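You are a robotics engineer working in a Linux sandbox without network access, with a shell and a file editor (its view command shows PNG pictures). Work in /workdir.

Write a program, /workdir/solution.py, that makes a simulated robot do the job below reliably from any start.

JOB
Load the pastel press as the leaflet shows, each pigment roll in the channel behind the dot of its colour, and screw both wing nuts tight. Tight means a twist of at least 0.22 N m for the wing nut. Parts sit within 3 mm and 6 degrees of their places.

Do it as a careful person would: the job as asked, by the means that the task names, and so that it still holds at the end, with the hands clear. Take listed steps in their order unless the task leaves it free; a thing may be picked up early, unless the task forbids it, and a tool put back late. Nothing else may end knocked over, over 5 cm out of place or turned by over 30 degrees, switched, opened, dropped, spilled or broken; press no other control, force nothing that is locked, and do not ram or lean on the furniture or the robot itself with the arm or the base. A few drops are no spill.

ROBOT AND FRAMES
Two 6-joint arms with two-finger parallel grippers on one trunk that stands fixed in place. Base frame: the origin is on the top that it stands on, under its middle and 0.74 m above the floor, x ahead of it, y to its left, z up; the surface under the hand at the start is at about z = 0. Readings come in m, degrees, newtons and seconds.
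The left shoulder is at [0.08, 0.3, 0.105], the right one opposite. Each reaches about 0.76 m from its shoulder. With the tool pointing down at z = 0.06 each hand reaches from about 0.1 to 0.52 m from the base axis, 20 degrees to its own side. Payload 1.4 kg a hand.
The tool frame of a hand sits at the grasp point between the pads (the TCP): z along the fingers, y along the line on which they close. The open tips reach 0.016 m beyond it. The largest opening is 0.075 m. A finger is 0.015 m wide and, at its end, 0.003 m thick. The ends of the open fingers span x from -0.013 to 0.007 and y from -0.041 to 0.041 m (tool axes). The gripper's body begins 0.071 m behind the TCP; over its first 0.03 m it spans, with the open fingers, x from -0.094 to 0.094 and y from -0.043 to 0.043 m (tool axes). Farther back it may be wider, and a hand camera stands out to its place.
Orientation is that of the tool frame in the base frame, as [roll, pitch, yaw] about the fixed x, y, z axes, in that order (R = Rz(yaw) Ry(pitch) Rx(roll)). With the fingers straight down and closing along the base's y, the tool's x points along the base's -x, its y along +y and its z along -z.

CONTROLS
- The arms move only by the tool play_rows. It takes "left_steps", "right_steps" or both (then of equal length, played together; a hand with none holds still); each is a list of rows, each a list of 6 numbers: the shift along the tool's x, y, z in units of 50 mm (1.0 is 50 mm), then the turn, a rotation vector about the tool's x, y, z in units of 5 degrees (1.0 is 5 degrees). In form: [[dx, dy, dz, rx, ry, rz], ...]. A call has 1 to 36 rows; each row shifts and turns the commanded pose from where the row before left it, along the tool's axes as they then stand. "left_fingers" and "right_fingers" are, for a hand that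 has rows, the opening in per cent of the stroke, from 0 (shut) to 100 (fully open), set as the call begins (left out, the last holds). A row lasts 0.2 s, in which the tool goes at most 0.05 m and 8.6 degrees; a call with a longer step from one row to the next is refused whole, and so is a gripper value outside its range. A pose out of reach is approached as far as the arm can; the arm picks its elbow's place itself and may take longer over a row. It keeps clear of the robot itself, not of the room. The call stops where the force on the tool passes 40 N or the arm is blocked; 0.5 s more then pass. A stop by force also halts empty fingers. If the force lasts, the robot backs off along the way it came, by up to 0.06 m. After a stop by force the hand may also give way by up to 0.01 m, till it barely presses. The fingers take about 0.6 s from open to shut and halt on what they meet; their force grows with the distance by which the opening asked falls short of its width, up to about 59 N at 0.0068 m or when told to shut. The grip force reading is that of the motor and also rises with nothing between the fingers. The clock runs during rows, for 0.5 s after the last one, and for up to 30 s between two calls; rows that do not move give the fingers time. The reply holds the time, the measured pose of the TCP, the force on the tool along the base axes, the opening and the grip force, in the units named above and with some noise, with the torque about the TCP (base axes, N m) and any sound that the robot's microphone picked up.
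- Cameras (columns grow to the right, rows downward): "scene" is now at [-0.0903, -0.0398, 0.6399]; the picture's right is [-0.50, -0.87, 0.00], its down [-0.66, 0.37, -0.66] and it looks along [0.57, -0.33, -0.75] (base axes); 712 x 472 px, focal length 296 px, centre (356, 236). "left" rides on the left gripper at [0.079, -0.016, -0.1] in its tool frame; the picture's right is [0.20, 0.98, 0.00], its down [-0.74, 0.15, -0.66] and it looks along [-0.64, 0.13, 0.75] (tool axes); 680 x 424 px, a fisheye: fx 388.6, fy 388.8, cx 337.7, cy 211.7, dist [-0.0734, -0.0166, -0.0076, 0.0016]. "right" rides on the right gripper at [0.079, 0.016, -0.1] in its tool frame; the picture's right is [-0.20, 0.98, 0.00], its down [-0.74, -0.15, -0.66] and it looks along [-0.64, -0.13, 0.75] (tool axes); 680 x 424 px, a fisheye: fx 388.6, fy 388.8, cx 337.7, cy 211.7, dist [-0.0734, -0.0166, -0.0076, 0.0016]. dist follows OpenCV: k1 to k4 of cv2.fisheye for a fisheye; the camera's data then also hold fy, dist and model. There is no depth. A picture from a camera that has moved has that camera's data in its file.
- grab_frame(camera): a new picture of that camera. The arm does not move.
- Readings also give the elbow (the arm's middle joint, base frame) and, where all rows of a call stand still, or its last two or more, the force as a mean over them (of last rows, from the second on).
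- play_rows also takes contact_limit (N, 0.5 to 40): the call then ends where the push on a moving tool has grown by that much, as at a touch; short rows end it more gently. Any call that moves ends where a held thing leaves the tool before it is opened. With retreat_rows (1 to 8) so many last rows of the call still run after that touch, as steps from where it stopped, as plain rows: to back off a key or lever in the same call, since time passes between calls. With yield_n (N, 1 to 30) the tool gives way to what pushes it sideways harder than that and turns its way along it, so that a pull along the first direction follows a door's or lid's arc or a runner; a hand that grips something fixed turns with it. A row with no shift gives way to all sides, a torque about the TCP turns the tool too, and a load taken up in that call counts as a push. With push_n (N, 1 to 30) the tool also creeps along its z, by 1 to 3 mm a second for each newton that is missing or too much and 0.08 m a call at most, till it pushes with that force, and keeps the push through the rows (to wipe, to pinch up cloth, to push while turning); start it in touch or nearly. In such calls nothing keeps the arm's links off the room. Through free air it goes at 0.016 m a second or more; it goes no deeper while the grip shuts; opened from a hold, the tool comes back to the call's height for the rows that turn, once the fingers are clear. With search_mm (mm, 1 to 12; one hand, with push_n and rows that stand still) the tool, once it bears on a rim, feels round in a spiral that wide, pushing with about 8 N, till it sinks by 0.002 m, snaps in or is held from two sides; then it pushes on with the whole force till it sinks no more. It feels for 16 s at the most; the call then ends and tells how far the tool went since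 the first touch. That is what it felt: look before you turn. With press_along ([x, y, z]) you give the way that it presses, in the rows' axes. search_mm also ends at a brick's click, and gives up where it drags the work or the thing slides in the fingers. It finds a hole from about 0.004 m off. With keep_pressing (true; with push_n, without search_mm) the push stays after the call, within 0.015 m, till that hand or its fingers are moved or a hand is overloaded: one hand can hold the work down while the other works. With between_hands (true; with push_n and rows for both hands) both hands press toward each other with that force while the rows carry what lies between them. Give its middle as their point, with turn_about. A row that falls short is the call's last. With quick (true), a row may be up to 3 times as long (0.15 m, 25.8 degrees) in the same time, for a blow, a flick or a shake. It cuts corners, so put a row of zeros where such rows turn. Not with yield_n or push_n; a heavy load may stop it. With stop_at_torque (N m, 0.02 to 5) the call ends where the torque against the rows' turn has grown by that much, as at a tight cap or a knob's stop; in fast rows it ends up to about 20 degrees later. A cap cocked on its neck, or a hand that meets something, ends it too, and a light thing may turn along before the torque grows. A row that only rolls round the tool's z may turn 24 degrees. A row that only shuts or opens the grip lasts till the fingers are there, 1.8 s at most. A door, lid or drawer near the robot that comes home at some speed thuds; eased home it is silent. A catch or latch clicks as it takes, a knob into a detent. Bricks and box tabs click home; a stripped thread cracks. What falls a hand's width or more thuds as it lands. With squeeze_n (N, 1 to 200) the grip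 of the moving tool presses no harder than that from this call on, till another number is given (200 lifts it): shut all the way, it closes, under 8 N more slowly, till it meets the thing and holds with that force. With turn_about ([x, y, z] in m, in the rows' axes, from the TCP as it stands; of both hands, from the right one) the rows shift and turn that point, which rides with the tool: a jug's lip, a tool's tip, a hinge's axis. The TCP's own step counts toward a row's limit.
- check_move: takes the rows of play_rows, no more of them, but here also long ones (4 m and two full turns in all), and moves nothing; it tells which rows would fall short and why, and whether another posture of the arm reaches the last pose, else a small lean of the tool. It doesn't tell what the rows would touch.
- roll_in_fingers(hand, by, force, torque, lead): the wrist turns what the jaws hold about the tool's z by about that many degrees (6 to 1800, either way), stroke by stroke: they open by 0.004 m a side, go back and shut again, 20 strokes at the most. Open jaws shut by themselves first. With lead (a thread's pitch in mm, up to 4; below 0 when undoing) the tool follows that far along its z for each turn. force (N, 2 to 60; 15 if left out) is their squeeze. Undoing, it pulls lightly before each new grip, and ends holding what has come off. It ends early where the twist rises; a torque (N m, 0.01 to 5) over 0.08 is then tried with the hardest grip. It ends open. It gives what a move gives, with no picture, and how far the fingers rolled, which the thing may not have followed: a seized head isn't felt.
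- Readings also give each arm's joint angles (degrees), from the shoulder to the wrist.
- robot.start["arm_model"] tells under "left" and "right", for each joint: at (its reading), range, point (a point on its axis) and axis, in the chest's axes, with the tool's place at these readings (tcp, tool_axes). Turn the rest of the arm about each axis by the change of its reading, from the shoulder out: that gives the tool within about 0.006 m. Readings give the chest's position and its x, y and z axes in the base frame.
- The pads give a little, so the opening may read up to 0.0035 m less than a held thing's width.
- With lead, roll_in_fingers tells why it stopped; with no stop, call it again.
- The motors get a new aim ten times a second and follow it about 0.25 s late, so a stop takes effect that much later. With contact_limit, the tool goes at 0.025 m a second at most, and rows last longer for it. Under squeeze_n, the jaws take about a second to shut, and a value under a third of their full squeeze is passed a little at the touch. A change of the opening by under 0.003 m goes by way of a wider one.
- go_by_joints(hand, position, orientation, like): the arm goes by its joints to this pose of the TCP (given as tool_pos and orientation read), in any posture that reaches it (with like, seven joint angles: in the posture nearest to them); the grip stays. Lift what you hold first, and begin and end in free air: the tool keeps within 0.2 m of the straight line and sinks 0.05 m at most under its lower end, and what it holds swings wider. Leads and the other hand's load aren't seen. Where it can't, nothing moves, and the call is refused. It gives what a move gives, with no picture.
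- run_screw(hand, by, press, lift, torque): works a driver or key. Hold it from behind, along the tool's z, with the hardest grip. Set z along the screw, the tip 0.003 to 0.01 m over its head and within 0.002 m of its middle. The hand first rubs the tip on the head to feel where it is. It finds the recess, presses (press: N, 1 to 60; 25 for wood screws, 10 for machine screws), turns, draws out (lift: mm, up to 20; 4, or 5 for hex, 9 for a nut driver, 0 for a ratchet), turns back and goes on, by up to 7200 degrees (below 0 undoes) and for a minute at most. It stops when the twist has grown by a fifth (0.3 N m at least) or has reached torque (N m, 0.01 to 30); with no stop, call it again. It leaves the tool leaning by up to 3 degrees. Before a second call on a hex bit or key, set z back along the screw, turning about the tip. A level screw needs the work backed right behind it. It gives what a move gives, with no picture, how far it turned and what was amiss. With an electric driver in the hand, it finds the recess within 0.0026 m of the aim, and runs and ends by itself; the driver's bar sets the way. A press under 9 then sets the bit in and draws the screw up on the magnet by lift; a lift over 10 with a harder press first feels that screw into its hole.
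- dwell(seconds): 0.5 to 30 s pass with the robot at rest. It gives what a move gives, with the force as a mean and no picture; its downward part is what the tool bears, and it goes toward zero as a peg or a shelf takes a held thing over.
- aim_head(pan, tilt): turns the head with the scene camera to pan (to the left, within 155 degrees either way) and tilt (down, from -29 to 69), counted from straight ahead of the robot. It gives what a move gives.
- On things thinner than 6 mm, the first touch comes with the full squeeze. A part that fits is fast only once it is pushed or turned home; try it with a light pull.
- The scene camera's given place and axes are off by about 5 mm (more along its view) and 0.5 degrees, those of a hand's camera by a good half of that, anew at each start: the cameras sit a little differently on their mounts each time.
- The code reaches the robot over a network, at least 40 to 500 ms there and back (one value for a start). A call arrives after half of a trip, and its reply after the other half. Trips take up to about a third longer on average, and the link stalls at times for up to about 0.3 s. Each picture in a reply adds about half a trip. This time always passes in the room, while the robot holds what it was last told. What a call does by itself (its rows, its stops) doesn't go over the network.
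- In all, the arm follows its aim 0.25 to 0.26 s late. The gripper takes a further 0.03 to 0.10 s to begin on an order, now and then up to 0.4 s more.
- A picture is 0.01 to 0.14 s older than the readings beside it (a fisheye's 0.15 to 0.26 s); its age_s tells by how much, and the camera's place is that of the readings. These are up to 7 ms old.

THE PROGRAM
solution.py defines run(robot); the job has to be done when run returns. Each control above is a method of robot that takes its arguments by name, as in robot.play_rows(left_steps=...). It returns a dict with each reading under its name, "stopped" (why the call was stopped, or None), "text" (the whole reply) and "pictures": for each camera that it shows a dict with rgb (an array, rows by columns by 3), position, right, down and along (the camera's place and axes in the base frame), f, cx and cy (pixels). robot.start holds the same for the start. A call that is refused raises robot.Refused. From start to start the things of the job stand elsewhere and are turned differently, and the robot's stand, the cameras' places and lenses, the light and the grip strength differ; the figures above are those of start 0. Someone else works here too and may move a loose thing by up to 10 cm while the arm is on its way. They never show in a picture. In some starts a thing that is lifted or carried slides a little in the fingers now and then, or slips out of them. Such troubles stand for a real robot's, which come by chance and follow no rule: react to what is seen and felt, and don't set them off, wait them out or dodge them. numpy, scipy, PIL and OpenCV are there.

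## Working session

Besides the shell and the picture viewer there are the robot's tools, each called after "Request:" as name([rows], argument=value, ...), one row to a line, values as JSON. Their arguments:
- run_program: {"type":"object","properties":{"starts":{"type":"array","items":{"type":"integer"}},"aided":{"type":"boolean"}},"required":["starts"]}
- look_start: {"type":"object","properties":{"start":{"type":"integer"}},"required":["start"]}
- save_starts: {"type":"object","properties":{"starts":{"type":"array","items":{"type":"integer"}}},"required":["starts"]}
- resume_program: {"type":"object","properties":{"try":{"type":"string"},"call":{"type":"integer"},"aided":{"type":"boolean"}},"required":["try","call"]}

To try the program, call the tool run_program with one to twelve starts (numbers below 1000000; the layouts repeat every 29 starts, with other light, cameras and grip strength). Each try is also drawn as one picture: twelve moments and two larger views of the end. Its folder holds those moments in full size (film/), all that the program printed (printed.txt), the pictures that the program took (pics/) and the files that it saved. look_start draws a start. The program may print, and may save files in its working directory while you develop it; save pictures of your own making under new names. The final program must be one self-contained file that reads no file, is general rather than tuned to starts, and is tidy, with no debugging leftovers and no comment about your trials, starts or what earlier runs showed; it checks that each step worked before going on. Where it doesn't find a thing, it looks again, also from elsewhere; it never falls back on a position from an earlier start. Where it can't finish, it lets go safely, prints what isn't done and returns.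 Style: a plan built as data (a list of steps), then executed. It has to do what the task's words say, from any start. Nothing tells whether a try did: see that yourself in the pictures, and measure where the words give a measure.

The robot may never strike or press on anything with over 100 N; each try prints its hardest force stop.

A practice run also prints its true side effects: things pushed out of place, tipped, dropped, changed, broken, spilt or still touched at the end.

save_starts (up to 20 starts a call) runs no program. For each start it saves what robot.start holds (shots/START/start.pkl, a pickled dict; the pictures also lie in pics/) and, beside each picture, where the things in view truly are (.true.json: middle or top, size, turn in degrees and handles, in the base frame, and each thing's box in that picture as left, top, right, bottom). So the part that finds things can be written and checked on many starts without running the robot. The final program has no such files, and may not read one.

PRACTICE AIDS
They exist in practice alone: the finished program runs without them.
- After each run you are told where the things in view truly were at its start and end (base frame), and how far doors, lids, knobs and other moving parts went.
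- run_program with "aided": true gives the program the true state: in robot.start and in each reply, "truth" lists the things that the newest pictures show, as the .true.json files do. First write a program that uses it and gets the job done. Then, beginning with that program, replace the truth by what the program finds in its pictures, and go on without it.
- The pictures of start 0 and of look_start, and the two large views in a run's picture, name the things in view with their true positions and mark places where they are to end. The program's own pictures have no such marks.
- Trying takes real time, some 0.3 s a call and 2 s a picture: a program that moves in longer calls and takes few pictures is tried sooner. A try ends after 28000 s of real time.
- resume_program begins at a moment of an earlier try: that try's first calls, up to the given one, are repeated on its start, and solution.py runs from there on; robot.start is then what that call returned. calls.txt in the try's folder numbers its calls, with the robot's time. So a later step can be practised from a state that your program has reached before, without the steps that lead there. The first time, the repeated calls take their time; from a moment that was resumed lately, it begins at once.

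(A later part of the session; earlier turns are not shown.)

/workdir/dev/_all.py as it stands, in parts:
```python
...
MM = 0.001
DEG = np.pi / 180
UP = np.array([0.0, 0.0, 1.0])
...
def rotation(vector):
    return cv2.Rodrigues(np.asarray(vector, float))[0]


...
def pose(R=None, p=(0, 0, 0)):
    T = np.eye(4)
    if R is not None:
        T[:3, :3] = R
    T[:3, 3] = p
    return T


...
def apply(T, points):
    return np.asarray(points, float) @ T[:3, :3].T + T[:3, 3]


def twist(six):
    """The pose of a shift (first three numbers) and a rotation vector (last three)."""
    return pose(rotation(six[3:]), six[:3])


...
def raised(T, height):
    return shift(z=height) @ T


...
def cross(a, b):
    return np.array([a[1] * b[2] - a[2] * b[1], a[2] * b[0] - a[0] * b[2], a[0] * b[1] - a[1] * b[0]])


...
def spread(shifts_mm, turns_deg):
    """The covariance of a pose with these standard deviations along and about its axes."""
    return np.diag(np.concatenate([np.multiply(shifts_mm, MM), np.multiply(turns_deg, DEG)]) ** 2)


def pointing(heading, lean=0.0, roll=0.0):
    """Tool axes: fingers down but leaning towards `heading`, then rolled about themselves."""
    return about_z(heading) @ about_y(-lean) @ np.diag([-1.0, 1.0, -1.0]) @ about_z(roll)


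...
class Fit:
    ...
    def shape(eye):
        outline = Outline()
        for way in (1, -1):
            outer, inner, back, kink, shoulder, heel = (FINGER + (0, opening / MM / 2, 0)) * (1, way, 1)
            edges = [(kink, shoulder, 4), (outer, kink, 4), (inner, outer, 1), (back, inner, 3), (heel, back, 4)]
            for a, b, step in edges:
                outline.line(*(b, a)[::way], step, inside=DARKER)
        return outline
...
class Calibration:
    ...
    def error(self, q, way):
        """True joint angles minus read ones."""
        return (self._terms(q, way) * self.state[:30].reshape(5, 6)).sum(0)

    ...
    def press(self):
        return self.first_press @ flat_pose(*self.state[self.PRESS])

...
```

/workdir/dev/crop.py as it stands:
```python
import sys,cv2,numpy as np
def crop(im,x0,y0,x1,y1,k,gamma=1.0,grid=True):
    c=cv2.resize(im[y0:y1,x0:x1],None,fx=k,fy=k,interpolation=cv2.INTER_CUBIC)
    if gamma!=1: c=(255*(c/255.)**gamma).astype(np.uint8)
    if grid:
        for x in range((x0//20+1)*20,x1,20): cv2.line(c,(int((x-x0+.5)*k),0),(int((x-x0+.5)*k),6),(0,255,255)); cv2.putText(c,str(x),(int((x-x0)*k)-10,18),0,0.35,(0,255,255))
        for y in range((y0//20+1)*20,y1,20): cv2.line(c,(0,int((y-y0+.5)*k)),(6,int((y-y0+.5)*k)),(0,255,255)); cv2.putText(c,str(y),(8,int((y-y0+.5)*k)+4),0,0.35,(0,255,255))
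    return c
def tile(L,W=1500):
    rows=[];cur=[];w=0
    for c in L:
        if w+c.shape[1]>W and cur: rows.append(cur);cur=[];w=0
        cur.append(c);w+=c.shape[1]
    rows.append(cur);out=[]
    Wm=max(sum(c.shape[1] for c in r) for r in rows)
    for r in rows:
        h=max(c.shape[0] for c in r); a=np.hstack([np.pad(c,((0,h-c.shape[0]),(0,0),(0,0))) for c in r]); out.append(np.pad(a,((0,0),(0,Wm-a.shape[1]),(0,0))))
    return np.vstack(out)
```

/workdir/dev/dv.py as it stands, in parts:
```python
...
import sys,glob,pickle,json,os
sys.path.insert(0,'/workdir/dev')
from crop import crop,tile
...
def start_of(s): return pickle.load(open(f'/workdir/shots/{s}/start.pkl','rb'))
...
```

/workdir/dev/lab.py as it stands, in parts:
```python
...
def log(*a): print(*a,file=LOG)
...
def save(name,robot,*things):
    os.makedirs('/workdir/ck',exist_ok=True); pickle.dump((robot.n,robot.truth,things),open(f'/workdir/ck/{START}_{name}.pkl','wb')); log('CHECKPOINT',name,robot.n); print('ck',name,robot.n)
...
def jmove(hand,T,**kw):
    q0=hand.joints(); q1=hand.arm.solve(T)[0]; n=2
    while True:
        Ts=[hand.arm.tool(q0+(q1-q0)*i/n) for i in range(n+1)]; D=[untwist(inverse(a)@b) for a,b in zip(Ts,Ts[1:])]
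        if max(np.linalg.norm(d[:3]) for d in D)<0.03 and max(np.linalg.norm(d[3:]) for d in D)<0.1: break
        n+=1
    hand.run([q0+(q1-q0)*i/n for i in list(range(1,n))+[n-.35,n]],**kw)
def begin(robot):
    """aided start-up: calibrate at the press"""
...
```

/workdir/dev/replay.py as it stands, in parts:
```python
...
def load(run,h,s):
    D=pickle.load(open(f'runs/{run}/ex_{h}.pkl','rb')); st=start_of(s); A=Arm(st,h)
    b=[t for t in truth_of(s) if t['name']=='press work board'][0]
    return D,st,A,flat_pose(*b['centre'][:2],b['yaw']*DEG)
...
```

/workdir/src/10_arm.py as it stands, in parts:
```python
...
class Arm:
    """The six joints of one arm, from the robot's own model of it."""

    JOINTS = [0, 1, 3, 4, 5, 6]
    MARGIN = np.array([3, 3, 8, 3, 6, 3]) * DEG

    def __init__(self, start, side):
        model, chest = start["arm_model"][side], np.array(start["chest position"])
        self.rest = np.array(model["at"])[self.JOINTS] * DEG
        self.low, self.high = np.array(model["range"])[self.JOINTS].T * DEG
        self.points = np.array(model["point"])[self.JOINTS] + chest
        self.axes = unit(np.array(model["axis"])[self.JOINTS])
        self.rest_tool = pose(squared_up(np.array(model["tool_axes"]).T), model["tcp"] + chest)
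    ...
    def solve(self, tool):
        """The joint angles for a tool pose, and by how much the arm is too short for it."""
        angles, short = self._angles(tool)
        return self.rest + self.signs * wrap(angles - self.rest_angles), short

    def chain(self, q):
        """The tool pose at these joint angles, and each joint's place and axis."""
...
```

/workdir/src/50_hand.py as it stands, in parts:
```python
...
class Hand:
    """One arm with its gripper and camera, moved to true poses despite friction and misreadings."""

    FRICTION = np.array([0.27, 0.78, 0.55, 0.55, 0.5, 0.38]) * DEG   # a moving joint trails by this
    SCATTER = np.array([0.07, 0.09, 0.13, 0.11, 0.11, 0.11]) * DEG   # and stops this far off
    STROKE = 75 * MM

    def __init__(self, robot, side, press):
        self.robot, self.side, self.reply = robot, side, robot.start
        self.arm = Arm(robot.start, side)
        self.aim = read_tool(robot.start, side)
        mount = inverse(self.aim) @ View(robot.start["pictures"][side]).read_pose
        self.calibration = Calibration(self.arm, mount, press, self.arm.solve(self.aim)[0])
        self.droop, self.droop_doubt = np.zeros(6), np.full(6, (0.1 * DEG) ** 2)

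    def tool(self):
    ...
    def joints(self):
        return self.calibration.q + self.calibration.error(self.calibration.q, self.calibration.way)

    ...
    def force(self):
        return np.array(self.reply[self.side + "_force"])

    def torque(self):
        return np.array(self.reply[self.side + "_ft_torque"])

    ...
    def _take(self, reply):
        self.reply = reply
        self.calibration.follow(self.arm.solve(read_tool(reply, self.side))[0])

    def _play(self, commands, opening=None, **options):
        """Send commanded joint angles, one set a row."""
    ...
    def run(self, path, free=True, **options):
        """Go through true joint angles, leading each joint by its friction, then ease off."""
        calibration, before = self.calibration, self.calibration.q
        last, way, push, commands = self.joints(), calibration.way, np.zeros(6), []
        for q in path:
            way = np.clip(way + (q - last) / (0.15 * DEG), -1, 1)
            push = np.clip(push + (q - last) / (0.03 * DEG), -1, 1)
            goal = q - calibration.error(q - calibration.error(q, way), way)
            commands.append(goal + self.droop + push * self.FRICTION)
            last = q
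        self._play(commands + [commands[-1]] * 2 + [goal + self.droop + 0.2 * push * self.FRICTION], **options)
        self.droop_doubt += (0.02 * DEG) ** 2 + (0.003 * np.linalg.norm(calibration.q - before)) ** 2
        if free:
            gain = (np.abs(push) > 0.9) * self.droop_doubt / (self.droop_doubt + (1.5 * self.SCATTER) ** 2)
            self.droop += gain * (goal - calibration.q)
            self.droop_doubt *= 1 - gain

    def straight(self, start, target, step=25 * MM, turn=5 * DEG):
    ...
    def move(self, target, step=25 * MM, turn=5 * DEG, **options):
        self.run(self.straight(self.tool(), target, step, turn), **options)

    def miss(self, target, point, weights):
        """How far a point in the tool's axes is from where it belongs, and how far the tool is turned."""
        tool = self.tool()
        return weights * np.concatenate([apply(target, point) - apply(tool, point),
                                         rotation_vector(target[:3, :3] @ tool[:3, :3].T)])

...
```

```bash
cd /workdir; cat runs/007_start8/log.txt; tail -12 runs/007_start37/log.txt; cat > dev/dbg.py <<'E'
import sys,glob,cv2,numpy as np
sys.path.insert(0,'/workdir/dev')
from crop import tile
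# dbg.py glob scale [x0 y0 x1 y1 in original px]
fs=sum([sorted(glob.glob(g)) for g in sys.argv[1].split(',')],[]); k=float(sys.argv[2]); L=[]
for f in fs:
    im=cv2.imread(f); s=im.shape[1]/680
    if len(sys.argv)>3: x0,y0,x1,y1=[int(float(a)*s) for a in sys.argv[3:7]]; im=im[y0:y1,x0:x1]
    im=cv2.resize(im,None,fx=k/s,fy=k/s,interpolation=cv2.INTER_AREA if k<s else cv2.INTER_CUBIC); cv2.putText(im,f.split('start')[-1].replace('/dbg','').replace('/pics','')[:-4],(3,im.shape[0]-5),0,.45,(0,255,255),1); L.append(im)
cv2.imwrite('/workdir/v/a.png',tile(L,1900))
E
python3 dev/dbg.py 'runs/007_start8/dbg/*' 1.35
```

```text
fix True 2
fix True 4
fix True 6
fingers 0.9199258031232931 [-1.69 -0.34  6.37  0.34 -0.21 -0.16]
fix True 8
fix True 10
CHECKPOINT cal 10
move 11 miss [ 0.15 -0.19  1.08 -0.14 -0.15  0.08] droop [ 0.02 -0.08 -0.44  0.33 -0.05 -0.12] F [-0.5  0.6 -0.4] [-0.01  0.01 -0.03] 0.0751
   settle 12 miss [ 0.42 -0.08 -1.45 -0.07  0.35 -0.22] droop [ 0.02  0.03 -0.44  0.33 -0.05 -0.11] F [-1.  -1.2  0.7] [-0.02 -0.02 -0.02] 0.0751
   settle 13 miss [ 0.22 -0.27  0.59 -0.04 -0.02 -0.35] droop [ 0.02  0.   -0.44  0.33 -0.05 -0.11] F [ 1.9 -0.5  0.3] [ 0.   -0.02  0.01] 0.0751
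   settle 14 miss [-0.    0.07  0.47 -0.02 -0.03 -0.69] droop [ 0.02 -0.04 -0.44  0.33 -0.05 -0.07] F [ 1.7 -0.2  0. ] [ 0.02  0.03 -0.04] 0.0751
   settle 15 miss [ 0.41 -0.17  0.34 -0.02 -0.09 -0.33] droop [ 0.02 -0.04 -0.44  0.33 -0.05 -0.09] F [-0.4  0.3 -0.7] [0.   0.01 0.04] 0.0751
   settle 16 miss [ 0.41 -0.    0.34 -0.02 -0.1  -0.57] droop [ 0.02 -0.04 -0.44  0.33 -0.05 -0.05] F [-1.1  0.4 -0.8] [ 0.01 -0.02 -0.04] 0.0751
   end 16 miss [ 0.41 -0.    0.34 -0.02 -0.1  -0.57] droop [ 0.02 -0.04 -0.44  0.33 -0.05 -0.05] F [-1.1  0.4 -0.8] [ 0.01 -0.02 -0.04] 0.0751
move 17 miss [ 0.32  0.26 -1.3   0.   -0.02  0.07] droop [ 0.04 -0.02 -0.37  0.24 -0.05 -0.06] F [-1.3 -0.8 -0.5] [ 0.   -0.01  0.01] 0.0751
   settle 18 miss [ 0.36  0.06 -0.49  0.03 -0.24  0.45] droop [ 0.04 -0.01 -0.37  0.24 -0.05 -0.09] F [-1.  -0.3  0.3] [ 0.   -0.02  0.04] 0.0751
   settle 19 miss [ 0.51  0.26  0.64  0.07 -0.55  0.28] droop [ 0.04 -0.04 -0.37  0.24 -0.05 -0.07] F [-0.8 -0.2  0.4] [ 0.01 -0.03 -0.04] 0.0751
   settle 20 miss [ 0.17  0.18  0.18 -0.01 -0.37  0.26] droop [ 0.04 -0.05 -0.37  0.22 -0.05 -0.07] F [ 0.5 -0.1  1.3] [-0.02  0.01  0.02] 0.0751
   settle 21 miss [-0.02  0.2   0.13 -0.01 -0.3   0.4 ] droop [ 0.04 -0.05 -0.37  0.22 -0.05 -0.08] F [1.9 0.8 0.5] [-0.04  0.06 -0.03] 0.0751
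   settle 22 miss [ 0.3   0.11  0.12  0.05 -0.36  0.44] droop [ 0.04 -0.05 -0.37  0.22 -0.05 -0.09] F [-1.   0.1 -0.6] [0.02 0.01 0.01] 0.0751
   end 22 miss [ 0.3   0.11  0.12  0.05 -0.36  0.44] droop [ 0.04 -0.05 -0.37  0.22 -0.05 -0.09] F [-1.   0.1 -0.6] [0.02 0.01 0.01] 0.0751
move 23 miss [-0.85 -0.7  -1.19 -0.2   0.4  -0.08] droop [ 0.02 -0.01 -0.34  0.26 -0.01 -0.08] F [-0.4 -0.7 -0.7] [ 0.01 -0.05 -0.03] 0.0751
   end 24 miss [-0.11 -0.07  0.01  0.   -0.07 -0.1 ] droop [ 0.02 -0.01 -0.34  0.26  0.01 -0.08] F [-1.  -0.2 -0.2] [0.01 0.02 0.  ] 0.0751
move 25 miss [-0.17 -0.01  0.09  0.18 -0.1   0.08] droop [-0.   -0.04 -0.3   0.24 -0.03 -0.11] F [0.7 0.4 0.3] [ 0.01  0.04 -0.06] 0.0751
   end 25 miss [-0.17 -0.01  0.09  0.18 -0.1   0.08] droop [-0.   -0.04 -0.3   0.24 -0.03 -0.11] F [0.7 0.4 0.3] [ 0.01  0.04 -0.06] 0.0751
move 26 miss [ 0.19  0.14 -1.02 -0.08  0.01 -0.17] droop [ 0.01 -0.03 -0.27  0.2  -0.01 -0.07] F [-1.1  0.1 -0.6] [-0.02  0.    0.01] 0.0751
   end 27 miss [-0.23 -0.16 -0.1  -0.09  0.05 -0.03] droop [ 0.01 -0.   -0.27  0.2  -0.01 -0.07] F [0.5 0.1 0.5] [-0.02  0.03 -0.05] 0.0751
move 28 miss [-1.04 -1.05 -0.04 -0.24  0.12 -0.05] droop [-0.01 -0.02 -0.24  0.21  0.03 -0.07] F [-0.2 -0.3  1. ] [ 0.01  0.02 -0.04] 0.0751
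   settle 29 miss [-0.73 -0.67 -0.17  0.07  0.04 -0.11] droop [-0.01 -0.02 -0.24  0.24  0.04 -0.07] F [-0.7 -0.4 -1.1] [ 0.04 -0.02  0.02] 0.0751
   settle 30 miss [-0.76  0.04 -0.19  0.37  0.06 -0.08] droop [-0.01 -0.02 -0.24  0.26  0.02 -0.07] F [ 0.  -0.2 -0.2] [-0.01 -0.01  0.  ] 0.0751
   settle 31 miss [ 1.04  0.08 -0.33  0.41 -0.42  0.16] droop [-0.01 -0.02 -0.24  0.22  0.02 -0.09] F [-1.7 -0.4 -1.6] [ 0.04 -0.01 -0.01] 0.0751
   settle 32 miss [ 0.7   0.26 -0.25  0.41 -0.36  0.2 ] droop [-0.01 -0.02 -0.24  0.19  0.02 -0.09] F [-2.3 -0.4 -1.1] [0.03 0.01 0.01] 0.0751
   settle 33 miss [-0.8   0.17 -0.12  0.32  0.06  0.17] droop [-0.01 -0.02 -0.24  0.22  0.02 -0.06] F [-0.1  0.4  0.4] [-0.02  0.   -0.01] 0.0751
   end 33 miss [-0.8   0.17 -0.12  0.32  0.06  0.17] droop [-0.01 -0.02 -0.24  0.22  0.02 -0.06] F [-0.1  0.4  0.4] [-0.02  0.   -0.01] 0.0751
move 34 miss [-0.49 -0.2  -0.22  0.02  0.12  0.09] droop [-0.02 -0.02 -0.22  0.23  0.02 -0.08] F [ 0.  -0.3 -1.1] [ 0.01 -0.03  0.01] 0.0751
   settle 35 miss [ 0.39 -0.26 -0.55 -0.06 -0.09 -0.1 ] droop [-0.02 -0.02 -0.22  0.21  0.02 -0.08] F [-1.  -0.8 -0.2] [0.02 0.01 0.  ] 0.0751
   settle 36 miss [ 0.17 -0.23  0.01 -0.05 -0.14 -0.28] droop [-0.02 -0.02 -0.22  0.21  0.02 -0.1 ] F [ 0.   0.1 -0.8] [ 0.04 -0.03  0.02] 0.0751
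   settle 37 miss [ 0.14 -0.1  -0.03 -0.07 -0.08 -0.47] droop [-0.02 -0.02 -0.22  0.21  0.02 -0.09] F [ 0.9 -0.3  0.1] [ 0.   -0.01  0.  ] 0.0751
   settle 38 miss [ 0.16 -0.29 -0.05 -0.06 -0.14 -0.3 ] droop [-0.02 -0.02 -0.22  0.21  0.02 -0.11] F [-0.9  0.8  0.4] [-0.01  0.    0.01] 0.0751
   settle 39 miss [ 0.22 -0.23 -0.05 -0.06 -0.15 -0.45] droop [-0.02 -0.02 -0.22  0.21  0.02 -0.12] F [ 1.  -0.2 -0.3] [0.02 0.   0.  ] 0.0751
   end 39 miss [ 0.22 -0.23 -0.05 -0.06 -0.15 -0.45] droop [-0.02 -0.02 -0.22  0.21  0.02 -0.12] F [ 1.  -0.2 -0.3] [0.02 0.   0.  ] 0.0751
move 40 miss [ 2.67  0.09  0.75 -0.17 -0.55 -0.13] droop [ 0.01  0.01 -0.31  0.16  0.07 -0.09] F [ 0.2 -0.1  0.8] [ 0.03  0.03 -0.01] 0.0751
   settle 41 miss [-0.39 -0.52  0.23 -0.24  0.42 -0.03] droop [ 0.01  0.01 -0.31  0.18  0.07 -0.09] F [1.  0.3 0.2] [-0.01  0.02  0.01] 0.0751
   settle 42 miss [ 0.47  0.04 -0.1  -0.23  0.18 -0.59] droop [ 0.01  0.01 -0.31  0.14  0.07 -0.07] F [ 1.3 -1.1 -0.4] [0.02 0.03 0.  ] 0.0751
   settle 43 miss [ 0.56  0.02 -0.16 -0.23  0.18 -0.51] droop [ 0.01  0.01 -0.31  0.14  0.07 -0.05] F [ 0.3  0.1 -0.2] [0.   0.02 0.04] 0.0751
   settle 44 miss [ 0.21 -0.22 -0.08 -0.23  0.25 -0.42] droop [ 0.01  0.01 -0.31  0.13  0.07 -0.05] F [ 1.  -0.5 -0.3] [ 0.02 -0.02  0.02] 0.0751
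   end 45 miss [ 0.14  0.17 -0.1   0.07  0.28 -0.13] droop [ 0.01  0.01 -0.31  0.13  0.05 -0.03] F [ 0.4 -0.2 -0.5] [ 0.02  0.03 -0.02] 0.0751
lean 29.999999999999996
mould 0.7329394657434997 [ 2.93 -0.53  2.21  0.18 -0.04 -0.49]
 48 miss [-1.29 -1.14 -3.36  0.07  0.17 -0.03] droop [-0.02  1.6  -2.39  1.49  0.06 -0.01] F [-3.2 -1.8 -0.6] [ 0.01 -0.04 -0.03] 0.0751
mould 0.7124225624987842 [-1.09 -2.97 -1.95  0.06  0.12 -0.09]
 50 miss [-0.61 -0.82  5.35  0.3  -0.84 -0.06] droop [-0.07  0.92 -1.73  1.04  0.02 -0.02] F [3.7 2.6 1.5] [-0.04  0.12  0.01] 0.0751
at grasp 56 miss [-2.25 -0.5  -3.47  0.23  0.17  0.5 ] droop [-0.07  0.53 -1.35  0.52 -0.09  0.03] F [-3.  -1.  -0.4] [ 0.03 -0.01  0.02] 0.0751
CHECKPOINT grasp 56
closed 57 miss [-2.31 -0.09 -3.27  0.31  0.17  0.42] droop [-0.07  0.53 -1.35  0.52 -0.09  0.03] F [-2.1 -0.1 -0.4] [-0.06 -0.05 -0.01] 0.0578
57.0
held 0.609951134081031 [ 0.61  1.47  0.68  0.2  -0.14 -0.24] world [ 582.51 -199.13   10.93    0.14   -0.21  -41.81]
lifted 59 miss [10.61  2.79  5.7  -0.02 -0.1   0.01] droop [-0.07  4.11 -8.8   4.23 -0.09  0.03] F [-3.7 -1.3 -3.1] [ 0.01 -0.05  0.02] 0.0578
lifted 60 miss [11.29  2.97 17.07  0.36 -1.32  0.05] droop [ -0.07   5.96 -13.86   4.23  -0.13  -0.05] F [ 4.3  1.2 -0.6] [-0.02 -0.02  0.03] 0.0578
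torque/kg [ 0.   -4.89 -2.71 -0.42  0.4  -0.01] sag [  0.     5.44 -12.51   3.71  -0.04  -0.08]
held 0.6665574010244197 [ 0.07 -0.01 -0.05 -0.   -0.01  0.01] world [ 570.76 -202.3    83.76   -0.7     0.91  -41.85]
CHECKPOINT lifted 61
mould 0.7158669087725724 [-1.46 -2.73 -2.06  0.09 -0.02  0.  ]
 55 miss [ 0.41 -0.68  5.01  0.31 -0.67 -0.38] droop [-0.04  0.29 -1.56  0.77  0.05  0.19] F [6.3 2.2 0.9] [-0.02  0.09 -0.01] 0.0748
at grasp 61 miss [-0.93  0.16 -0.44  0.14  0.04  0.18] droop [-0.04 -0.01 -1.08  0.4   0.01  0.09] F [-2.8 -0.7 -0.9] [-0.02 -0.02 -0.01] 0.0748
CHECKPOINT grasp 61
closed 62 miss [-0.86  0.25 -0.75  0.14  0.05  0.18] droop [-0.04 -0.01 -1.08  0.4   0.01  0.09] F [-0.5  0.  -0.2] [-0.02 -0.03 -0.05] 0.0576
56.5
held 0.5528753795105023 [ 0.88  0.37  0.5   0.6  -0.19 -0.11] world [ 582.34 -198.92   10.23    0.5    -0.4   -41.69]
lifted 64 miss [ 7.45  2.34 -7.43 -0.36  1.41  0.08] droop [-0.04  2.4  -3.54  1.76  0.01  0.09] F [0.3 0.7 0.1] [-0.02 -0.01  0.  ] 0.0576
lifted 65 miss [ 8.91  1.61 16.19  0.15 -1.59 -0.1 ] droop [-0.04  2.86 -5.86  2.83  0.32  0.12] F [-1.5 -0.9 -1. ] [ 0.02 -0.05 -0.01] 0.0576
torque/kg [ 0.   -4.91 -2.66 -0.42  0.4  -0.01] sag [ 0.    2.87 -4.78  2.44  0.31  0.02]
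held 0.6162712891897021 [ 0.47  0.   -0.17 -0.33  0.01  0.03] world [ 573.24 -200.88   83.77   -0.54    1.19  -41.55]
CHECKPOINT lifted 66
```

View /workdir/v/a.png

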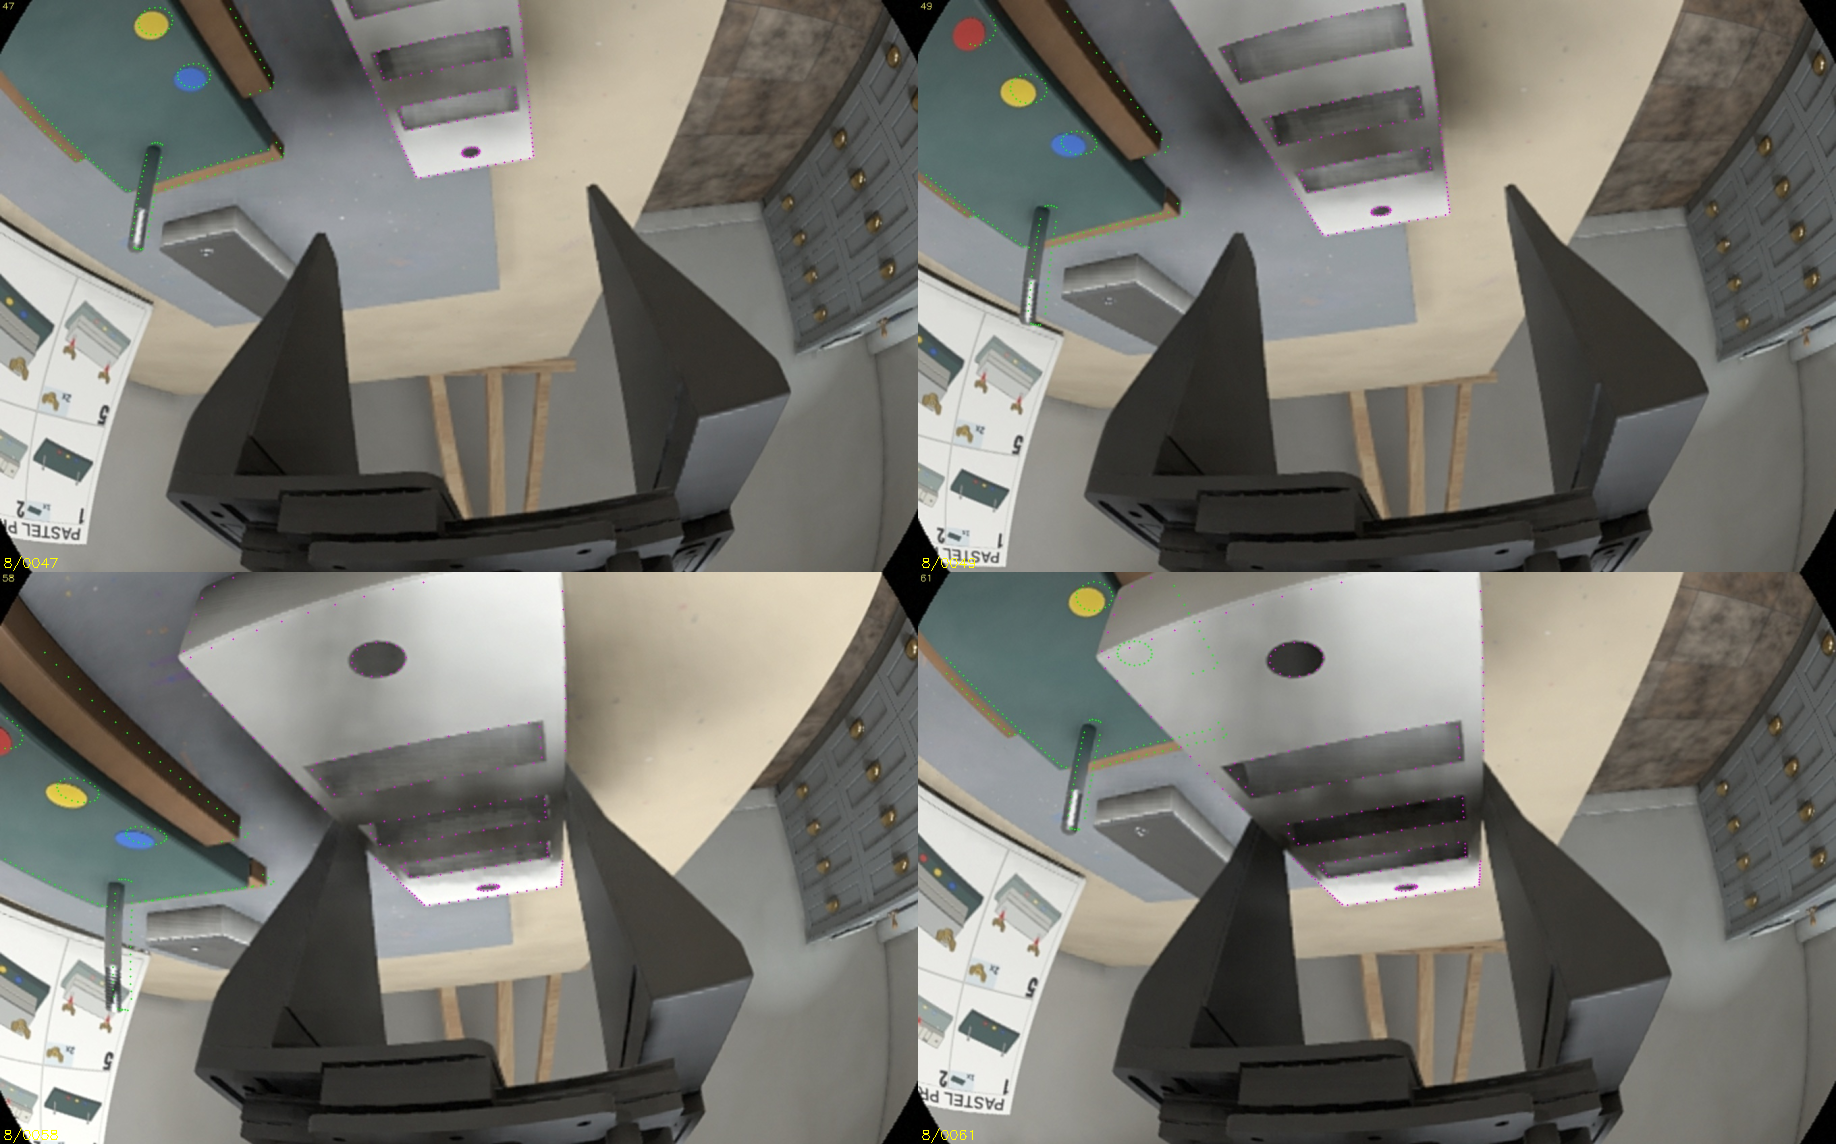

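```bash
cd /workdir; python3 - <<'E'
p='/workdir/src/50_hand.py'; s=open(p).read()
s=s.replace('''        self.droop, self.droop_doubt = np.zeros(6), np.full(6, (0.1 * DEG) ** 2)
''','''        self.load, self.load_point, self.doubt = 0.0, np.zeros(3), np.zeros((7, 7))
        self.doubt[:6, :6] = spread([2] * 3, [0.4] * 3)
''')
s=s.replace('''    STROKE = 75 * MM
''','''    STIFFNESS = np.array([80.0, 80, 80, 10, 10, 10])                # N m a radian
    STROKE = 75 * MM
''')
s=s.replace('''            commands.append(goal + self.droop + push * self.FRICTION)
            last = q
        self._play(commands + [commands[-1]] * 2 + [goal + self.droop + 0.2 * push * self.FRICTION], **options)
        self.droop_doubt += (0.02 * DEG) ** 2 + (0.003 * np.linalg.norm(calibration.q - before)) ** 2
        if free:
            gain = (np.abs(push) > 0.9) * self.droop_doubt / (self.droop_doubt + (1.5 * self.SCATTER) ** 2)
            self.droop += gain * (goal - calibration.q)
            self.droop_doubt *= 1 - gain
''','''            rest = goal - self.load * self.sag(goal)
            commands.append(rest + push * self.FRICTION)
            last = q
        self._play(commands + [commands[-1]] * 2 + [rest + 0.2 * push * self.FRICTION], **options)
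        if free:
            self._learn(goal, np.abs(push) > 0.9, np.linalg.norm(calibration.q - before))

    def sag(self, q):
        """How far the joints give under each kilogram of load."""
        tool, places, axes = self.arm.chain(q)
        return (np.cross(apply(tool, self.load_point) - places, -9.81 * UP) * axes).sum(1) / self.STIFFNESS

    def _learn(self, goal, moved, distance):
        """Correct the tracked command and the load by where the joints that moved came to rest."""
        tool, places, axes = self.arm.chain(goal)
        self.doubt[:6, :6] += spread([0.05 + 0.5 * distance] * 3, [0.01 + 0.05 * distance] * 3)
        slopes = np.vstack([np.cross(axes, tool[:3, 3] - places).T, axes.T])
        slopes = np.column_stack([np.linalg.inv(slopes), self.sag(goal)])[moved]
        noise = np.diag((1.3 * self.SCATTER[moved]) ** 2)
        gain = self.doubt @ slopes.T @ np.linalg.inv(slopes @ self.doubt @ slopes.T + noise)
        change = gain @ (self.calibration.q - goal)[moved]
        self.doubt -= gain @ slopes @ self.doubt
        self.aim = pose(rotation(change[3:6]) @ self.aim[:3, :3], self.aim[:3, 3] + change[:3])
        self.load += change[6]

    def shiver(self, q, top=0.3, n=10, rows=2):
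        calibration = self.calibration
        goal = q - calibration.error(q - calibration.error(q, np.zeros(6)), np.zeros(6))
        rest = goal - self.load * self.sag(goal)
        signs = np.array([1, 1, -1, 1, 1, 1])
        self._play([rest + signs * (-1) ** k * (self.FRICTION + top * DEG * (1 - 2 * k / n)) for k in range(n) for _ in range(rows)] + [rest])
        self._learn(goal, np.ones(6, bool), 0.0)
        return calibration.q - goal
''')
open(p,'w').write(s)
p='/workdir/src/10_arm.py'; s=open(p).read()
s=s.replace('MARGIN = np.array([3, 3, 8, 3, 6, 3])','MARGIN = np.array([3, 3, 8, 3, 6, 3])')
open(p,'w').write(s)
E
cat > /tmp/a.py <<'E'
import sys; sys.path.insert(0,'/workdir/dev')
from dv import *
A=Arm(start_of(8),'right'); print(A.rest/DEG,A.rest_angles/DEG,A.signs,A.low/DEG,A.high/DEG)
E
python3 /tmp/a.py
cat > solution.py <<'E'
import sys; sys.path.insert(0,'/workdir/dev')
from lab import *
def status(hand,T,tag=''):
    qc=hand.arm.solve(hand.aim)[0]
    log(tag,hand.robot.n,'miss',hand.miss(T,(0,0,0),np.r_[[1/MM]*3,[1/DEG]*3]),'dq',(hand.joints()-hand.arm.solve(T)[0])/DEG,'cmd-q',(qc-hand.calibration.q)/DEG,'F',hand.force(),hand.torque(),round(hand.load,3))
def run(robot):
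    robot,hand=begin(robot); C=hand.calibration; rng=np.random.default_rng(START)
    save('cal',robot,hand)
    T0=hand.tool()
    if START==8:
      for top,n,rows in [(.3,10,2),(.3,18,1),(.6,16,2),(.3,10,3)]:
        for i in range(6):
            T=T0@twist(rng.normal(size=6)*np.r_[[8*MM]*3,[1.5*DEG]*3]); hand.move(T); status(hand,T,'move')
            hand.shiver(hand.arm.solve(T)[0],top,n,rows); status(hand,T,f'   shiver {top} {n} {rows}')
    else:
      # go_by_joints
      for i in range(3):
        T=T0@twist(rng.normal(size=6)*np.r_[[12*MM]*3,[3*DEG]*3]); q=hand.arm.solve(T)[0]
        hand._take(robot.go_by_joints(hand=hand.side,position=T[:3,3].tolist(),orientation=Rotation.from_matrix(T[:3,:3]).as_euler('xyz',degrees=True).tolist())); hand.aim=T
        log('gbj',(C.q-q)/DEG, hand.reply['time_s'])
        for k in range(2):
            hand.doubt[:]=0; log('    shiver',hand.shiver(hand.joints(),.6,16,2)/DEG)
      # press on the board
      hand.doubt[:6,:6]=spread([2]*3,[.4]*3)
      P=C.press(); p=apply(P,(.14,-.06,.05)); h=np.arctan2(*(p[:2]-hand.arm.foot)[::-1]); T=pose(pointing(h),p)
      jmove(hand,raised(T,.07),opening=0); hand.move(T); hand.shiver(hand.arm.solve(T)[0]); status(hand,T,'above')
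      for z in (30,27,25,23,21,18,14,10,5,14,22,30):
        T[2,3]=z*MM; hand.move(T,free=False); status(hand,T,f'z {z} true {hand.tool()[2,3]/MM:.1f}')
      T[2,3]=.045; hand.move(T); log('    shiver',hand.shiver(hand.joints(),.6,16,2)/DEG)
      T[2,3]=.01; hand.move(T,step=3*MM,free=False,contact_limit=4); status(hand,T,f'contact true {hand.tool()[2,3]/MM:.1f}')
      hand.aim=hand.arm.tool(C.q); T[2,3]=.05; hand.move(T,free=False); status(hand,T,'up'); hand.doubt[:6,:6]=spread([4]*3,[1]*3)
      for k in range(3): a=hand.aim; log('    shiver',hand.shiver(hand.joints(),.6,16,2)/DEG,hand.miss(T,(0,0,0),1e3))
E
```

```text
[ 0.51 26.09 73.63 81.35 89.41  0.7 ] [  0.51 -63.91  59.86   5.11   0.59   0.7 ] [ 1.  1.  1.  1. -1.  1.] [-148.  -88.    2.  -88.    2. -118.] [173. 118. 175.  88. 178. 118.]
```

Request:
run_program(starts=[8,37], aided=true)

```text
start 8: the program ran to its end; ended at 198 s after 58 calls; force stops 0; side effects: none; picture: runs/008_start8/film.png
truly, at the start (base frame, m): lower mould middle [0.582, -0.196, 0.019], turned 139.0 degrees; steel-backed upper mould middle [0.598, -0.443, 0.02], turned -45.0 degrees; blue pigment roll middle [0.242, -0.098, 0.026], turned 135.0 degrees; yellow pigment roll middle [0.203, -0.059, 0.026], turned 135.0 degrees; red pigment roll middle [0.281, -0.136, 0.026], turned 135.0 degrees; wing nut middle [0.351, -0.045, 0.023], turned 135.0 degrees; wing nut middle [0.291, 0.016, 0.023], turned 135.0 degrees; press bed middle [0.455, -0.252, 0.042], turned 135.0 degrees; press work board middle [0.45, -0.257, 0.011], turned 135.0 degrees; leaflet middle [0.317, -0.535, 0.133], turned 139.0 degrees
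truly, at the end (base frame, m): lower mould middle [0.582, -0.196, 0.019], turned 139.0 degrees; steel-backed upper mould middle [0.598, -0.443, 0.02], turned -45.0 degrees; blue pigment roll middle [0.242, -0.098, 0.026], turned 135.0 degrees; yellow pigment roll middle [0.203, -0.059, 0.026], turned 135.0 degrees; red pigment roll middle [0.281, -0.136, 0.026], turned 135.0 degrees; wing nut middle [0.351, -0.045, 0.023], turned 135.0 degrees; wing nut middle [0.291, 0.016, 0.023], turned 135.0 degrees; press bed middle [0.455, -0.252, 0.042], turned 135.0 degrees; press work board middle [0.45, -0.257, 0.011], turned 135.0 degrees; leaflet middle [0.317, -0.535, 0.133], turned 139.0 degrees
ck cal 10

start 37: the program ran to its end; ended at 133 s after 41 calls; force stops 0; side effects: none; picture: runs/008_start37/film.png
truly, at the start (base frame, m): lower mould middle [0.582, -0.196, 0.019], turned 139.0 degrees; steel-backed upper mould middle [0.598, -0.443, 0.02], turned -45.0 degrees; blue pigment roll middle [0.242, -0.098, 0.026], turned 135.0 degrees; yellow pigment roll middle [0.203, -0.059, 0.026], turned 135.0 degrees; red pigment roll middle [0.281, -0.136, 0.026], turned 135.0 degrees; wing nut middle [0.351, -0.045, 0.023], turned 135.0 degrees; wing nut middle [0.291, 0.016, 0.023], turned 135.0 degrees; press bed middle [0.455, -0.252, 0.042], turned 135.0 degrees; press work board middle [0.45, -0.257, 0.011], turned 135.0 degrees; leaflet middle [0.317, -0.535, 0.133], turned 139.0 degrees
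truly, at the end (base frame, m): lower mould middle [0.582, -0.196, 0.019], turned 139.0 degrees; steel-backed upper mould middle [0.598, -0.443, 0.02], turned -45.0 degrees; blue pigment roll middle [0.242, -0.098, 0.026], turned 135.0 degrees; yellow pigment roll middle [0.203, -0.059, 0.026], turned 135.0 degrees; red pigment roll middle [0.281, -0.136, 0.026], turned 135.0 degrees; wing nut middle [0.351, -0.045, 0.023], turned 135.0 degrees; wing nut middle [0.291, 0.016, 0.023], turned 135.0 degrees; press work board middle [0.45, -0.257, 0.011], turned 135.0 degrees; press bed middle [0.455, -0.252, 0.042], turned 135.0 degrees; leaflet middle [0.317, -0.535, 0.133], turned 139.0 degrees
ck cal 10
```

```bash
cd /workdir; cut -c1-200 runs/008_start8/log.txt | awk -F"cmd-q" '{print $1}'; cat runs/008_start37/log.txt
```

```text
fix True 2
fix True 4
fix True 6
fingers 0.9167684966631947 [-1.7  -0.34  6.36  0.34 -0.21 -0.16]
fix True 8
fix True 10
CHECKPOINT cal 10
move 11 miss [-1.3  -0.92 -1.62 -0.    0.27 -0.03] dq [ 0.14  0.08 -0.5   0.15  0.03  0.12] 
   shiver 0.3 10 2 12 miss [ 0.29 -0.54 -1.19 -0.05 -0.22 -0.03] dq [ 0.06  0.17 -0.47  0.51 -0.06  0.03] 
move 13 miss [-2.29 -0.31 -1.22 -0.22  0.09 -0.02] dq [-0.1   0.41 -0.86  0.32 -0.21 -0.12] 
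   shiver 0.3 10 2 14 miss [ 0.36  0.16  0.81  0.02 -0.19  0.18] dq [-0.04  0.1   0.08  0.01 -0.01  0.13] 
move 15 miss [ 0.11 -0.27 -0.43 -0.12  0.13 -0.14] dq [ 0.02 -0.15  0.07 -0.07 -0.1  -0.12] 
   shiver 0.3 10 2 16 miss [-0.03  0.19 -0.38 -0.02  0.14 -0.01] dq [-0.03 -0.13  0.05 -0.06  0.   -0.04] 
move 17 miss [-0.32 -0.12  0.12  0.1  -0.24 -0.02] dq [ 0.05  0.31 -0.34  0.28  0.08  0.03] 
   shiver 0.3 10 2 18 miss [-0.33 -0.2  -0.21  0.07  0.15 -0.01] dq [ 0.07 -0.05  0.   -0.09  0.08  0.06] 
move 19 miss [-0.48 -1.02 -0.35 -0.08  0.21 -0.08] dq [ 0.14 -0.07 -0.02 -0.13 -0.05  0.06] 
   shiver 0.3 10 2 20 miss [ 0.8  -0.11 -0.33  0.11 -0.17 -0.22] dq [ 0.1  -0.01 -0.04  0.23  0.09 -0.12] 
move 21 miss [-0.06 -0.35 -0.57 -0.18  0.06 -0.1 ] dq [-0.01 -0.05 -0.08  0.06 -0.18 -0.11] 
   shiver 0.3 10 2 22 miss [-0.22 -0.12 -0.31 -0.08  0.13 -0.02] dq [-0.01 -0.08  0.01 -0.07 -0.07 -0.03] 
move 23 miss [-1.93  0.55 -0.63  0.07  0.35  0.24] dq [-0.11  0.12 -0.36 -0.1   0.09  0.14] 
   shiver 0.3 18 1 24 miss [-0.46  0.97  0.15  0.1   0.05  0.01] dq [-0.12  0.05 -0.04 -0.05  0.1  -0.11] 
move 25 miss [ 1.06  0.12 -1.01 -0.2  -0.27 -0.15] dq [-0.09  0.   -0.19  0.44 -0.21 -0.24] 
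   shiver 0.3 18 1 26 miss [-0.37  0.42 -0.2  -0.12  0.11  0.16] dq [-0.14 -0.04 -0.02 -0.07 -0.11  0.02] 
move 27 miss [ 0.05  0.44 -0.63  0.14 -0.03  0.3 ] dq [-0.04  0.02 -0.17  0.18  0.14  0.25] 
   shiver 0.3 18 1 28 miss [-0.41  0.76 -0.31  0.06  0.16  0.01] dq [-0.09 -0.07 -0.01 -0.08  0.08 -0.08] 
move 29 miss [ 1.69 -0.62 -0.14 -0.09 -0.2  -0.04] dq [ 0.1  -0.18  0.22  0.15 -0.12  0.05] 
   shiver 0.3 18 1 30 miss [-0.03 -0.23 -0.23 -0.1  -0.11 -0.14] dq [ 0.    0.09 -0.15  0.14 -0.11 -0.14] 
move 31 miss [-1.57 -0.25 -0.28  0.15  0.28  0.13] dq [ 0.08  0.11 -0.26 -0.11  0.16  0.22] 
   shiver 0.3 18 1 32 miss [-0.96 -0.16  0.29 -0.05  0.23 -0.06] dq [ 0.01  0.    0.01 -0.25 -0.03 -0.06] 
move 33 miss [-0.79  1.4   0.28 -0.05  0.17  0.15] dq [-0.27 -0.02  0.05 -0.21 -0.03 -0.12] 
   shiver 0.3 18 1 34 miss [-0.4   1.    0.56  0.07 -0.01  0.25] dq [-0.17  0.09  0.01 -0.08  0.07  0.08] 
move 35 miss [-0.52  0.18 -1.4  -0.01  0.28 -0.02] dq [-0.02 -0.15 -0.18  0.05  0.03 -0.04] 
   shiver 0.6 16 2 36 miss [ 0.03  0.22  0.06 -0.03 -0.04 -0.04] dq [-0.05  0.02 -0.    0.02 -0.04 -0.09] 
move 37 miss [-0.04  0.63  0.03  0.19 -0.21  0.11] dq [-0.03  0.21 -0.23  0.24  0.18  0.08] 
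   shiver 0.6 16 2 38 miss [-0.74  0.19  0.41  0.05  0.16 -0.04] dq [-0.    0.02  0.04 -0.21  0.06 -0.04] 
move 39 miss [-1.07  1.56 -0.02  0.15  0.18 -0.04] dq [-0.2   0.05 -0.09 -0.11  0.17 -0.23] 
   shiver 0.6 16 2 40 miss [ 0.41  0.26 -0.03  0.07 -0.02 -0.04] dq [ 0.   -0.07  0.08  0.02  0.07 -0.03] 
move 41 miss [-0.46 -2.16  0.64 -0.05 -0.11 -0.09] dq [ 0.34  0.24 -0.15  0.01 -0.05  0.24] 
   shiver 0.6 16 2 42 miss [ 0.45 -0.6   1.35 -0.14 -0.21  0.  ] dq [ 0.03  0.09  0.22 -0.11 -0.15  0.04] 
move 43 miss [ 0.47  0.8   0.13 -0.03  0.26  0.1 ] dq [-0.14 -0.38  0.47 -0.35 -0.   -0.04] 
   shiver 0.6 16 2 44 miss [ 0.39  0.78 -0.68  0.04  0.18  0.17] dq [-0.12 -0.27  0.16 -0.07  0.05  0.06] 
move 45 miss [ 0.99  0.1   0.17  0.02  0.02 -0.11] dq [ 0.02 -0.24  0.34 -0.11  0.02 -0.09] 
   shiver 0.6 16 2 46 miss [ 0.1  -0.57  0.4  -0.02 -0.11 -0.1 ] dq [ 0.09  0.09 -0.01  0.03 -0.03 -0.01] 
move 47 miss [-0.35 -0.6   0.76  0.06  0.08 -0.08] dq [ 0.14  0.01  0.14 -0.23  0.07  0.06] 
   shiver 0.3 10 3 48 miss [ 0.51 -0.18  0.02 -0.08 -0.08 -0.08] dq [ 0.01 -0.05  0.08  0.04 -0.08 -0.07] 
move 49 miss [-0.31  0.19  0.31 -0.18  0.23 -0.07] dq [-0.1  -0.17  0.24 -0.32 -0.15 -0.17] 
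   shiver 0.3 10 3 50 miss [ 0.07 -0.31 -0.01 -0.15 -0.06 -0.07] dq [-0.01  0.03 -0.04  0.05 -0.15 -0.08] 
move 51 miss [-0.06  0.28 -2.08  0.09 -0.01  0.12] dq [-0.02  0.04 -0.53  0.5   0.09  0.1 ] 
   shiver 0.3 10 3 52 miss [-0.37  0.29  0.61 -0.14  0.26  0.1 ] dq [-0.12 -0.2   0.35 -0.43 -0.1  -0.02] 
move 53 miss [ 0.61 -0.02  0.14  0.   -0.19  0.04] dq [-0.    0.04  0.02  0.13 -0.02  0.04] 
   shiver 0.3 10 3 54 miss [-0.25 -0.21  0.06 -0.02 -0.03 -0.11] dq [ 0.03  0.09 -0.09  0.04 -0.02 -0.07] 
move 55 miss [ 0.28 -0.24 -0.59 -0.05  0.11 -0.07] dq [ 0.03 -0.17  0.07 -0.02 -0.04 -0.04] 
   shiver 0.3 10 3 56 miss [ 0.58 -0.29 -0.54 -0.08 -0.18  0.08] dq [ 0.    0.05 -0.16  0.29 -0.09  0.08] 
move 57 miss [-1.2  -0.26 -0.61 -0.17  0.19  0.16] dq [-0.08  0.09 -0.29 -0.   -0.15  0.08] 
   shiver 0.3 10 3 58 miss [ 0.4   0.16 -0.06  0.06  0.01  0.14] dq [-0.01 -0.1   0.11 -0.02  0.06  0.13] 
fix True 2
fix True 4
fix True 6
fingers 0.9274916574014497 [-3.25 -0.1   1.93  0.2  -0.05 -0.13]
fix True 8
fix True 10
CHECKPOINT cal 10
gbj [ 0.05 -0.6   0.77 -0.59 -0.47 -0.2 ] 20.9
    shiver [ 0.14  0.03  0.14 -0.03  0.07 -0.12]
    shiver [ 0.09  0.04  0.16 -0.01  0.06 -0.01]
gbj [ 0.36 -0.64  0.19  0.55 -0.36 -0.21] 36.6
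    shiver [-0.09  0.04  0.13 -0.09  0.17  0.11]
    shiver [ 0.03  0.24 -0.1   0.02  0.16  0.03]
gbj [ 0.34  0.7  -0.36 -0.66  0.48  0.32] 52.3
    shiver [-0.11  0.16  0.01  0.18  0.23 -0.15]
    shiver [0.03 0.11 0.09 0.2  0.05 0.09]
above 22 miss [ 0.72 -0.06  3.28  0.23 -0.3  -0.1 ] dq [ 0.09  0.34  0.27 -0.24  0.06 -0.01] cmd-q [-0.03 -0.22 -0.25  0.18 -0.03  0.02] F [0.  0.2 0.2] [0.02 0.02 0.01] 0.0
z 30 true 30.7 23 miss [ 1.44 -0.18 -0.72  0.06  0.16 -0.03] dq [ 0.17 -0.42  0.5  -0.19  0.13  0.14] cmd-q [-0.36  0.68 -0.39  0.08 -0.3  -0.12] F [1.  1.  0.5] [ 0.02 -0.03  0.02] 0.0
z 27 true 28.1 24 miss [ 0.74 -0.26 -1.11  0.    0.01  0.06] dq [ 0.07 -0.19  0.05  0.13  0.01  0.14] cmd-q [-0.11  0.34 -0.17 -0.24 -0.08 -0.23] F [2.6 1.  0.3] [ 0.    0.05 -0.04] 0.0
z 25 true 27.8 25 miss [ 0.55 -0.04 -2.8  -0.09 -0.04  0.05] dq [-0.   -0.25 -0.24  0.48 -0.09  0.05] cmd-q [-0.05  0.41  0.35 -0.59  0.07 -0.13] F [1.  0.2 2.7] [0.02 0.   0.02] 0.0
z 23 true 27.6 26 miss [ 0.87 -0.2  -4.61 -0.03 -0.02  0.02] dq [ 0.06 -0.37 -0.46  0.84 -0.03  0.08] cmd-q [-0.14  0.55  0.57 -0.95  0.13 -0.17] F [-0.8  0.   2.5] [0.03 0.02 0.01] 0.0
z 21 true 27.5 27 miss [ 0.78 -0.25 -6.54 -0.08 -0.05  0.08] dq [ 0.04 -0.45 -0.78  1.23 -0.09  0.11] cmd-q [-0.09  0.61  0.91 -1.34  0.25 -0.21] F [0.6 1.5 3.4] [0. 0. 0.] 0.0
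z 18 true 27.4 28 miss [ 0.57  0.02 -9.4  -0.07 -0.06  0.05] dq [-0.01 -0.57 -1.24  1.83 -0.09  0.04] cmd-q [-0.02  0.73  1.38 -1.94  0.23 -0.12] F [3.3 1.9 4.5] [-0.01  0.   -0.01] 0.0
z 14 true 25.9 29 miss [  0.85  -0.28 -11.94  -0.26   0.3    0.01] dq [ 0.05 -1.17 -0.93  1.71 -0.09  0.07] cmd-q [-0.11  1.44  1.05 -1.82  0.22 -0.15] F [0.9 0.2 5.5] [-0.06  0.07  0.01] 0.0
z 10 true 25.8 30 miss [  0.76  -0.3  -15.84  -0.31   0.39   0.01] dq [ 0.05 -1.47 -1.36  2.34 -0.08  0.06] cmd-q [-0.13  1.75  1.47 -2.45  0.22 -0.14] F [1.2 0.3 9.1] [-0.05  0.06  0.01] 0.0
z 5 true 25.5 31 miss [  0.78  -0.04 -20.52  -0.45   0.65   0.07] dq [ 0.02 -2.1  -1.47  2.79 -0.08  0.08] cmd-q [-0.06  2.38  1.6  -2.9   0.21 -0.17] F [-0.2 -0.3  9.4] [-0.04  0.06  0.01] 0.0
z 14 true 26.0 32 miss [  0.76   0.   -12.    -0.41   0.58   0.06] dq [ 0.01 -1.5  -0.46  1.26 -0.08  0.07] cmd-q [-0.04  1.73  0.69 -1.45  0.22 -0.16] F [-1.8 -1.2  4.1] [-0.01 -0.03 -0.03] 0.0
z 22 true 27.0 33 miss [ 0.33  0.35 -5.02 -0.14  0.46  0.06] dq [ 0.01 -0.84  0.12  0.24  0.09  0.07] cmd-q [-0.03  0.99 -0.23 -0.13 -0.08 -0.16] F [-2.5 -1.3  1.6] [0.05 0.   0.03] 0.0
z 30 true 32.3 34 miss [-0.63 -0.31 -2.34 -0.15  0.34 -0.19] dq [ 0.03 -0.32 -0.09  0.04  0.03 -0.16] cmd-q [-0.07  0.47 -0.02  0.07 -0.13  0.1 ] F [-2.1 -1.1 -0.9] [ 0.01 -0.04  0.01] 0.0
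    shiver [-0.04  0.05  0.15 -0.1   0.11 -0.07]
   STOP 37 stopped in row 8 (right hand): the force on the tool changed by as much as was asked; the commanded pose now lies on the row's line, as far along as the tool got
   text 37 stopped in row 8 (right hand): the force on the tool changed by as much as was asked; the commanded pose now lies on the row's line, as far along as the tool got
contact true 27.8 37 miss [  0.98   0.57 -17.85   0.21  -0.33  -0.04] dq [ 0.01 -0.81 -2.75  3.95  0.03 -0.03] cmd-q [-0.04  0.97  2.86 -4.07 -0.12  0.06] F [-1.  -0.4 -0.1] [ 0.04 -0.05  0.  ] 0.0
up 38 miss [ 0.18 -0.88  3.61  0.02 -0.67  0.04] dq [-0.01  0.81 -0.38  0.17 -0.3   0.03] cmd-q [ 0.   -0.99  0.27 -0.06  0.28  0.03] F [0.9 0.6 0. ] [ 0.   -0.05  0.01] 0.0
    shiver [-0.23  0.39 -0.06  0.21 -0.47  0.06] [  1.19  -0.63   5.53  -1.82 -22.7    4.15]
    shiver [ 0.11 -0.1   0.03 -0.09 -0.06  0.21] [  1.32  -1.4    5.18  -2.89 -20.54   5.9 ]
    shiver [-0.    0.18 -0.08  0.08  0.04 -0.1 ] [  1.35  -1.02   5.76  -0.87 -22.24   4.24]
```

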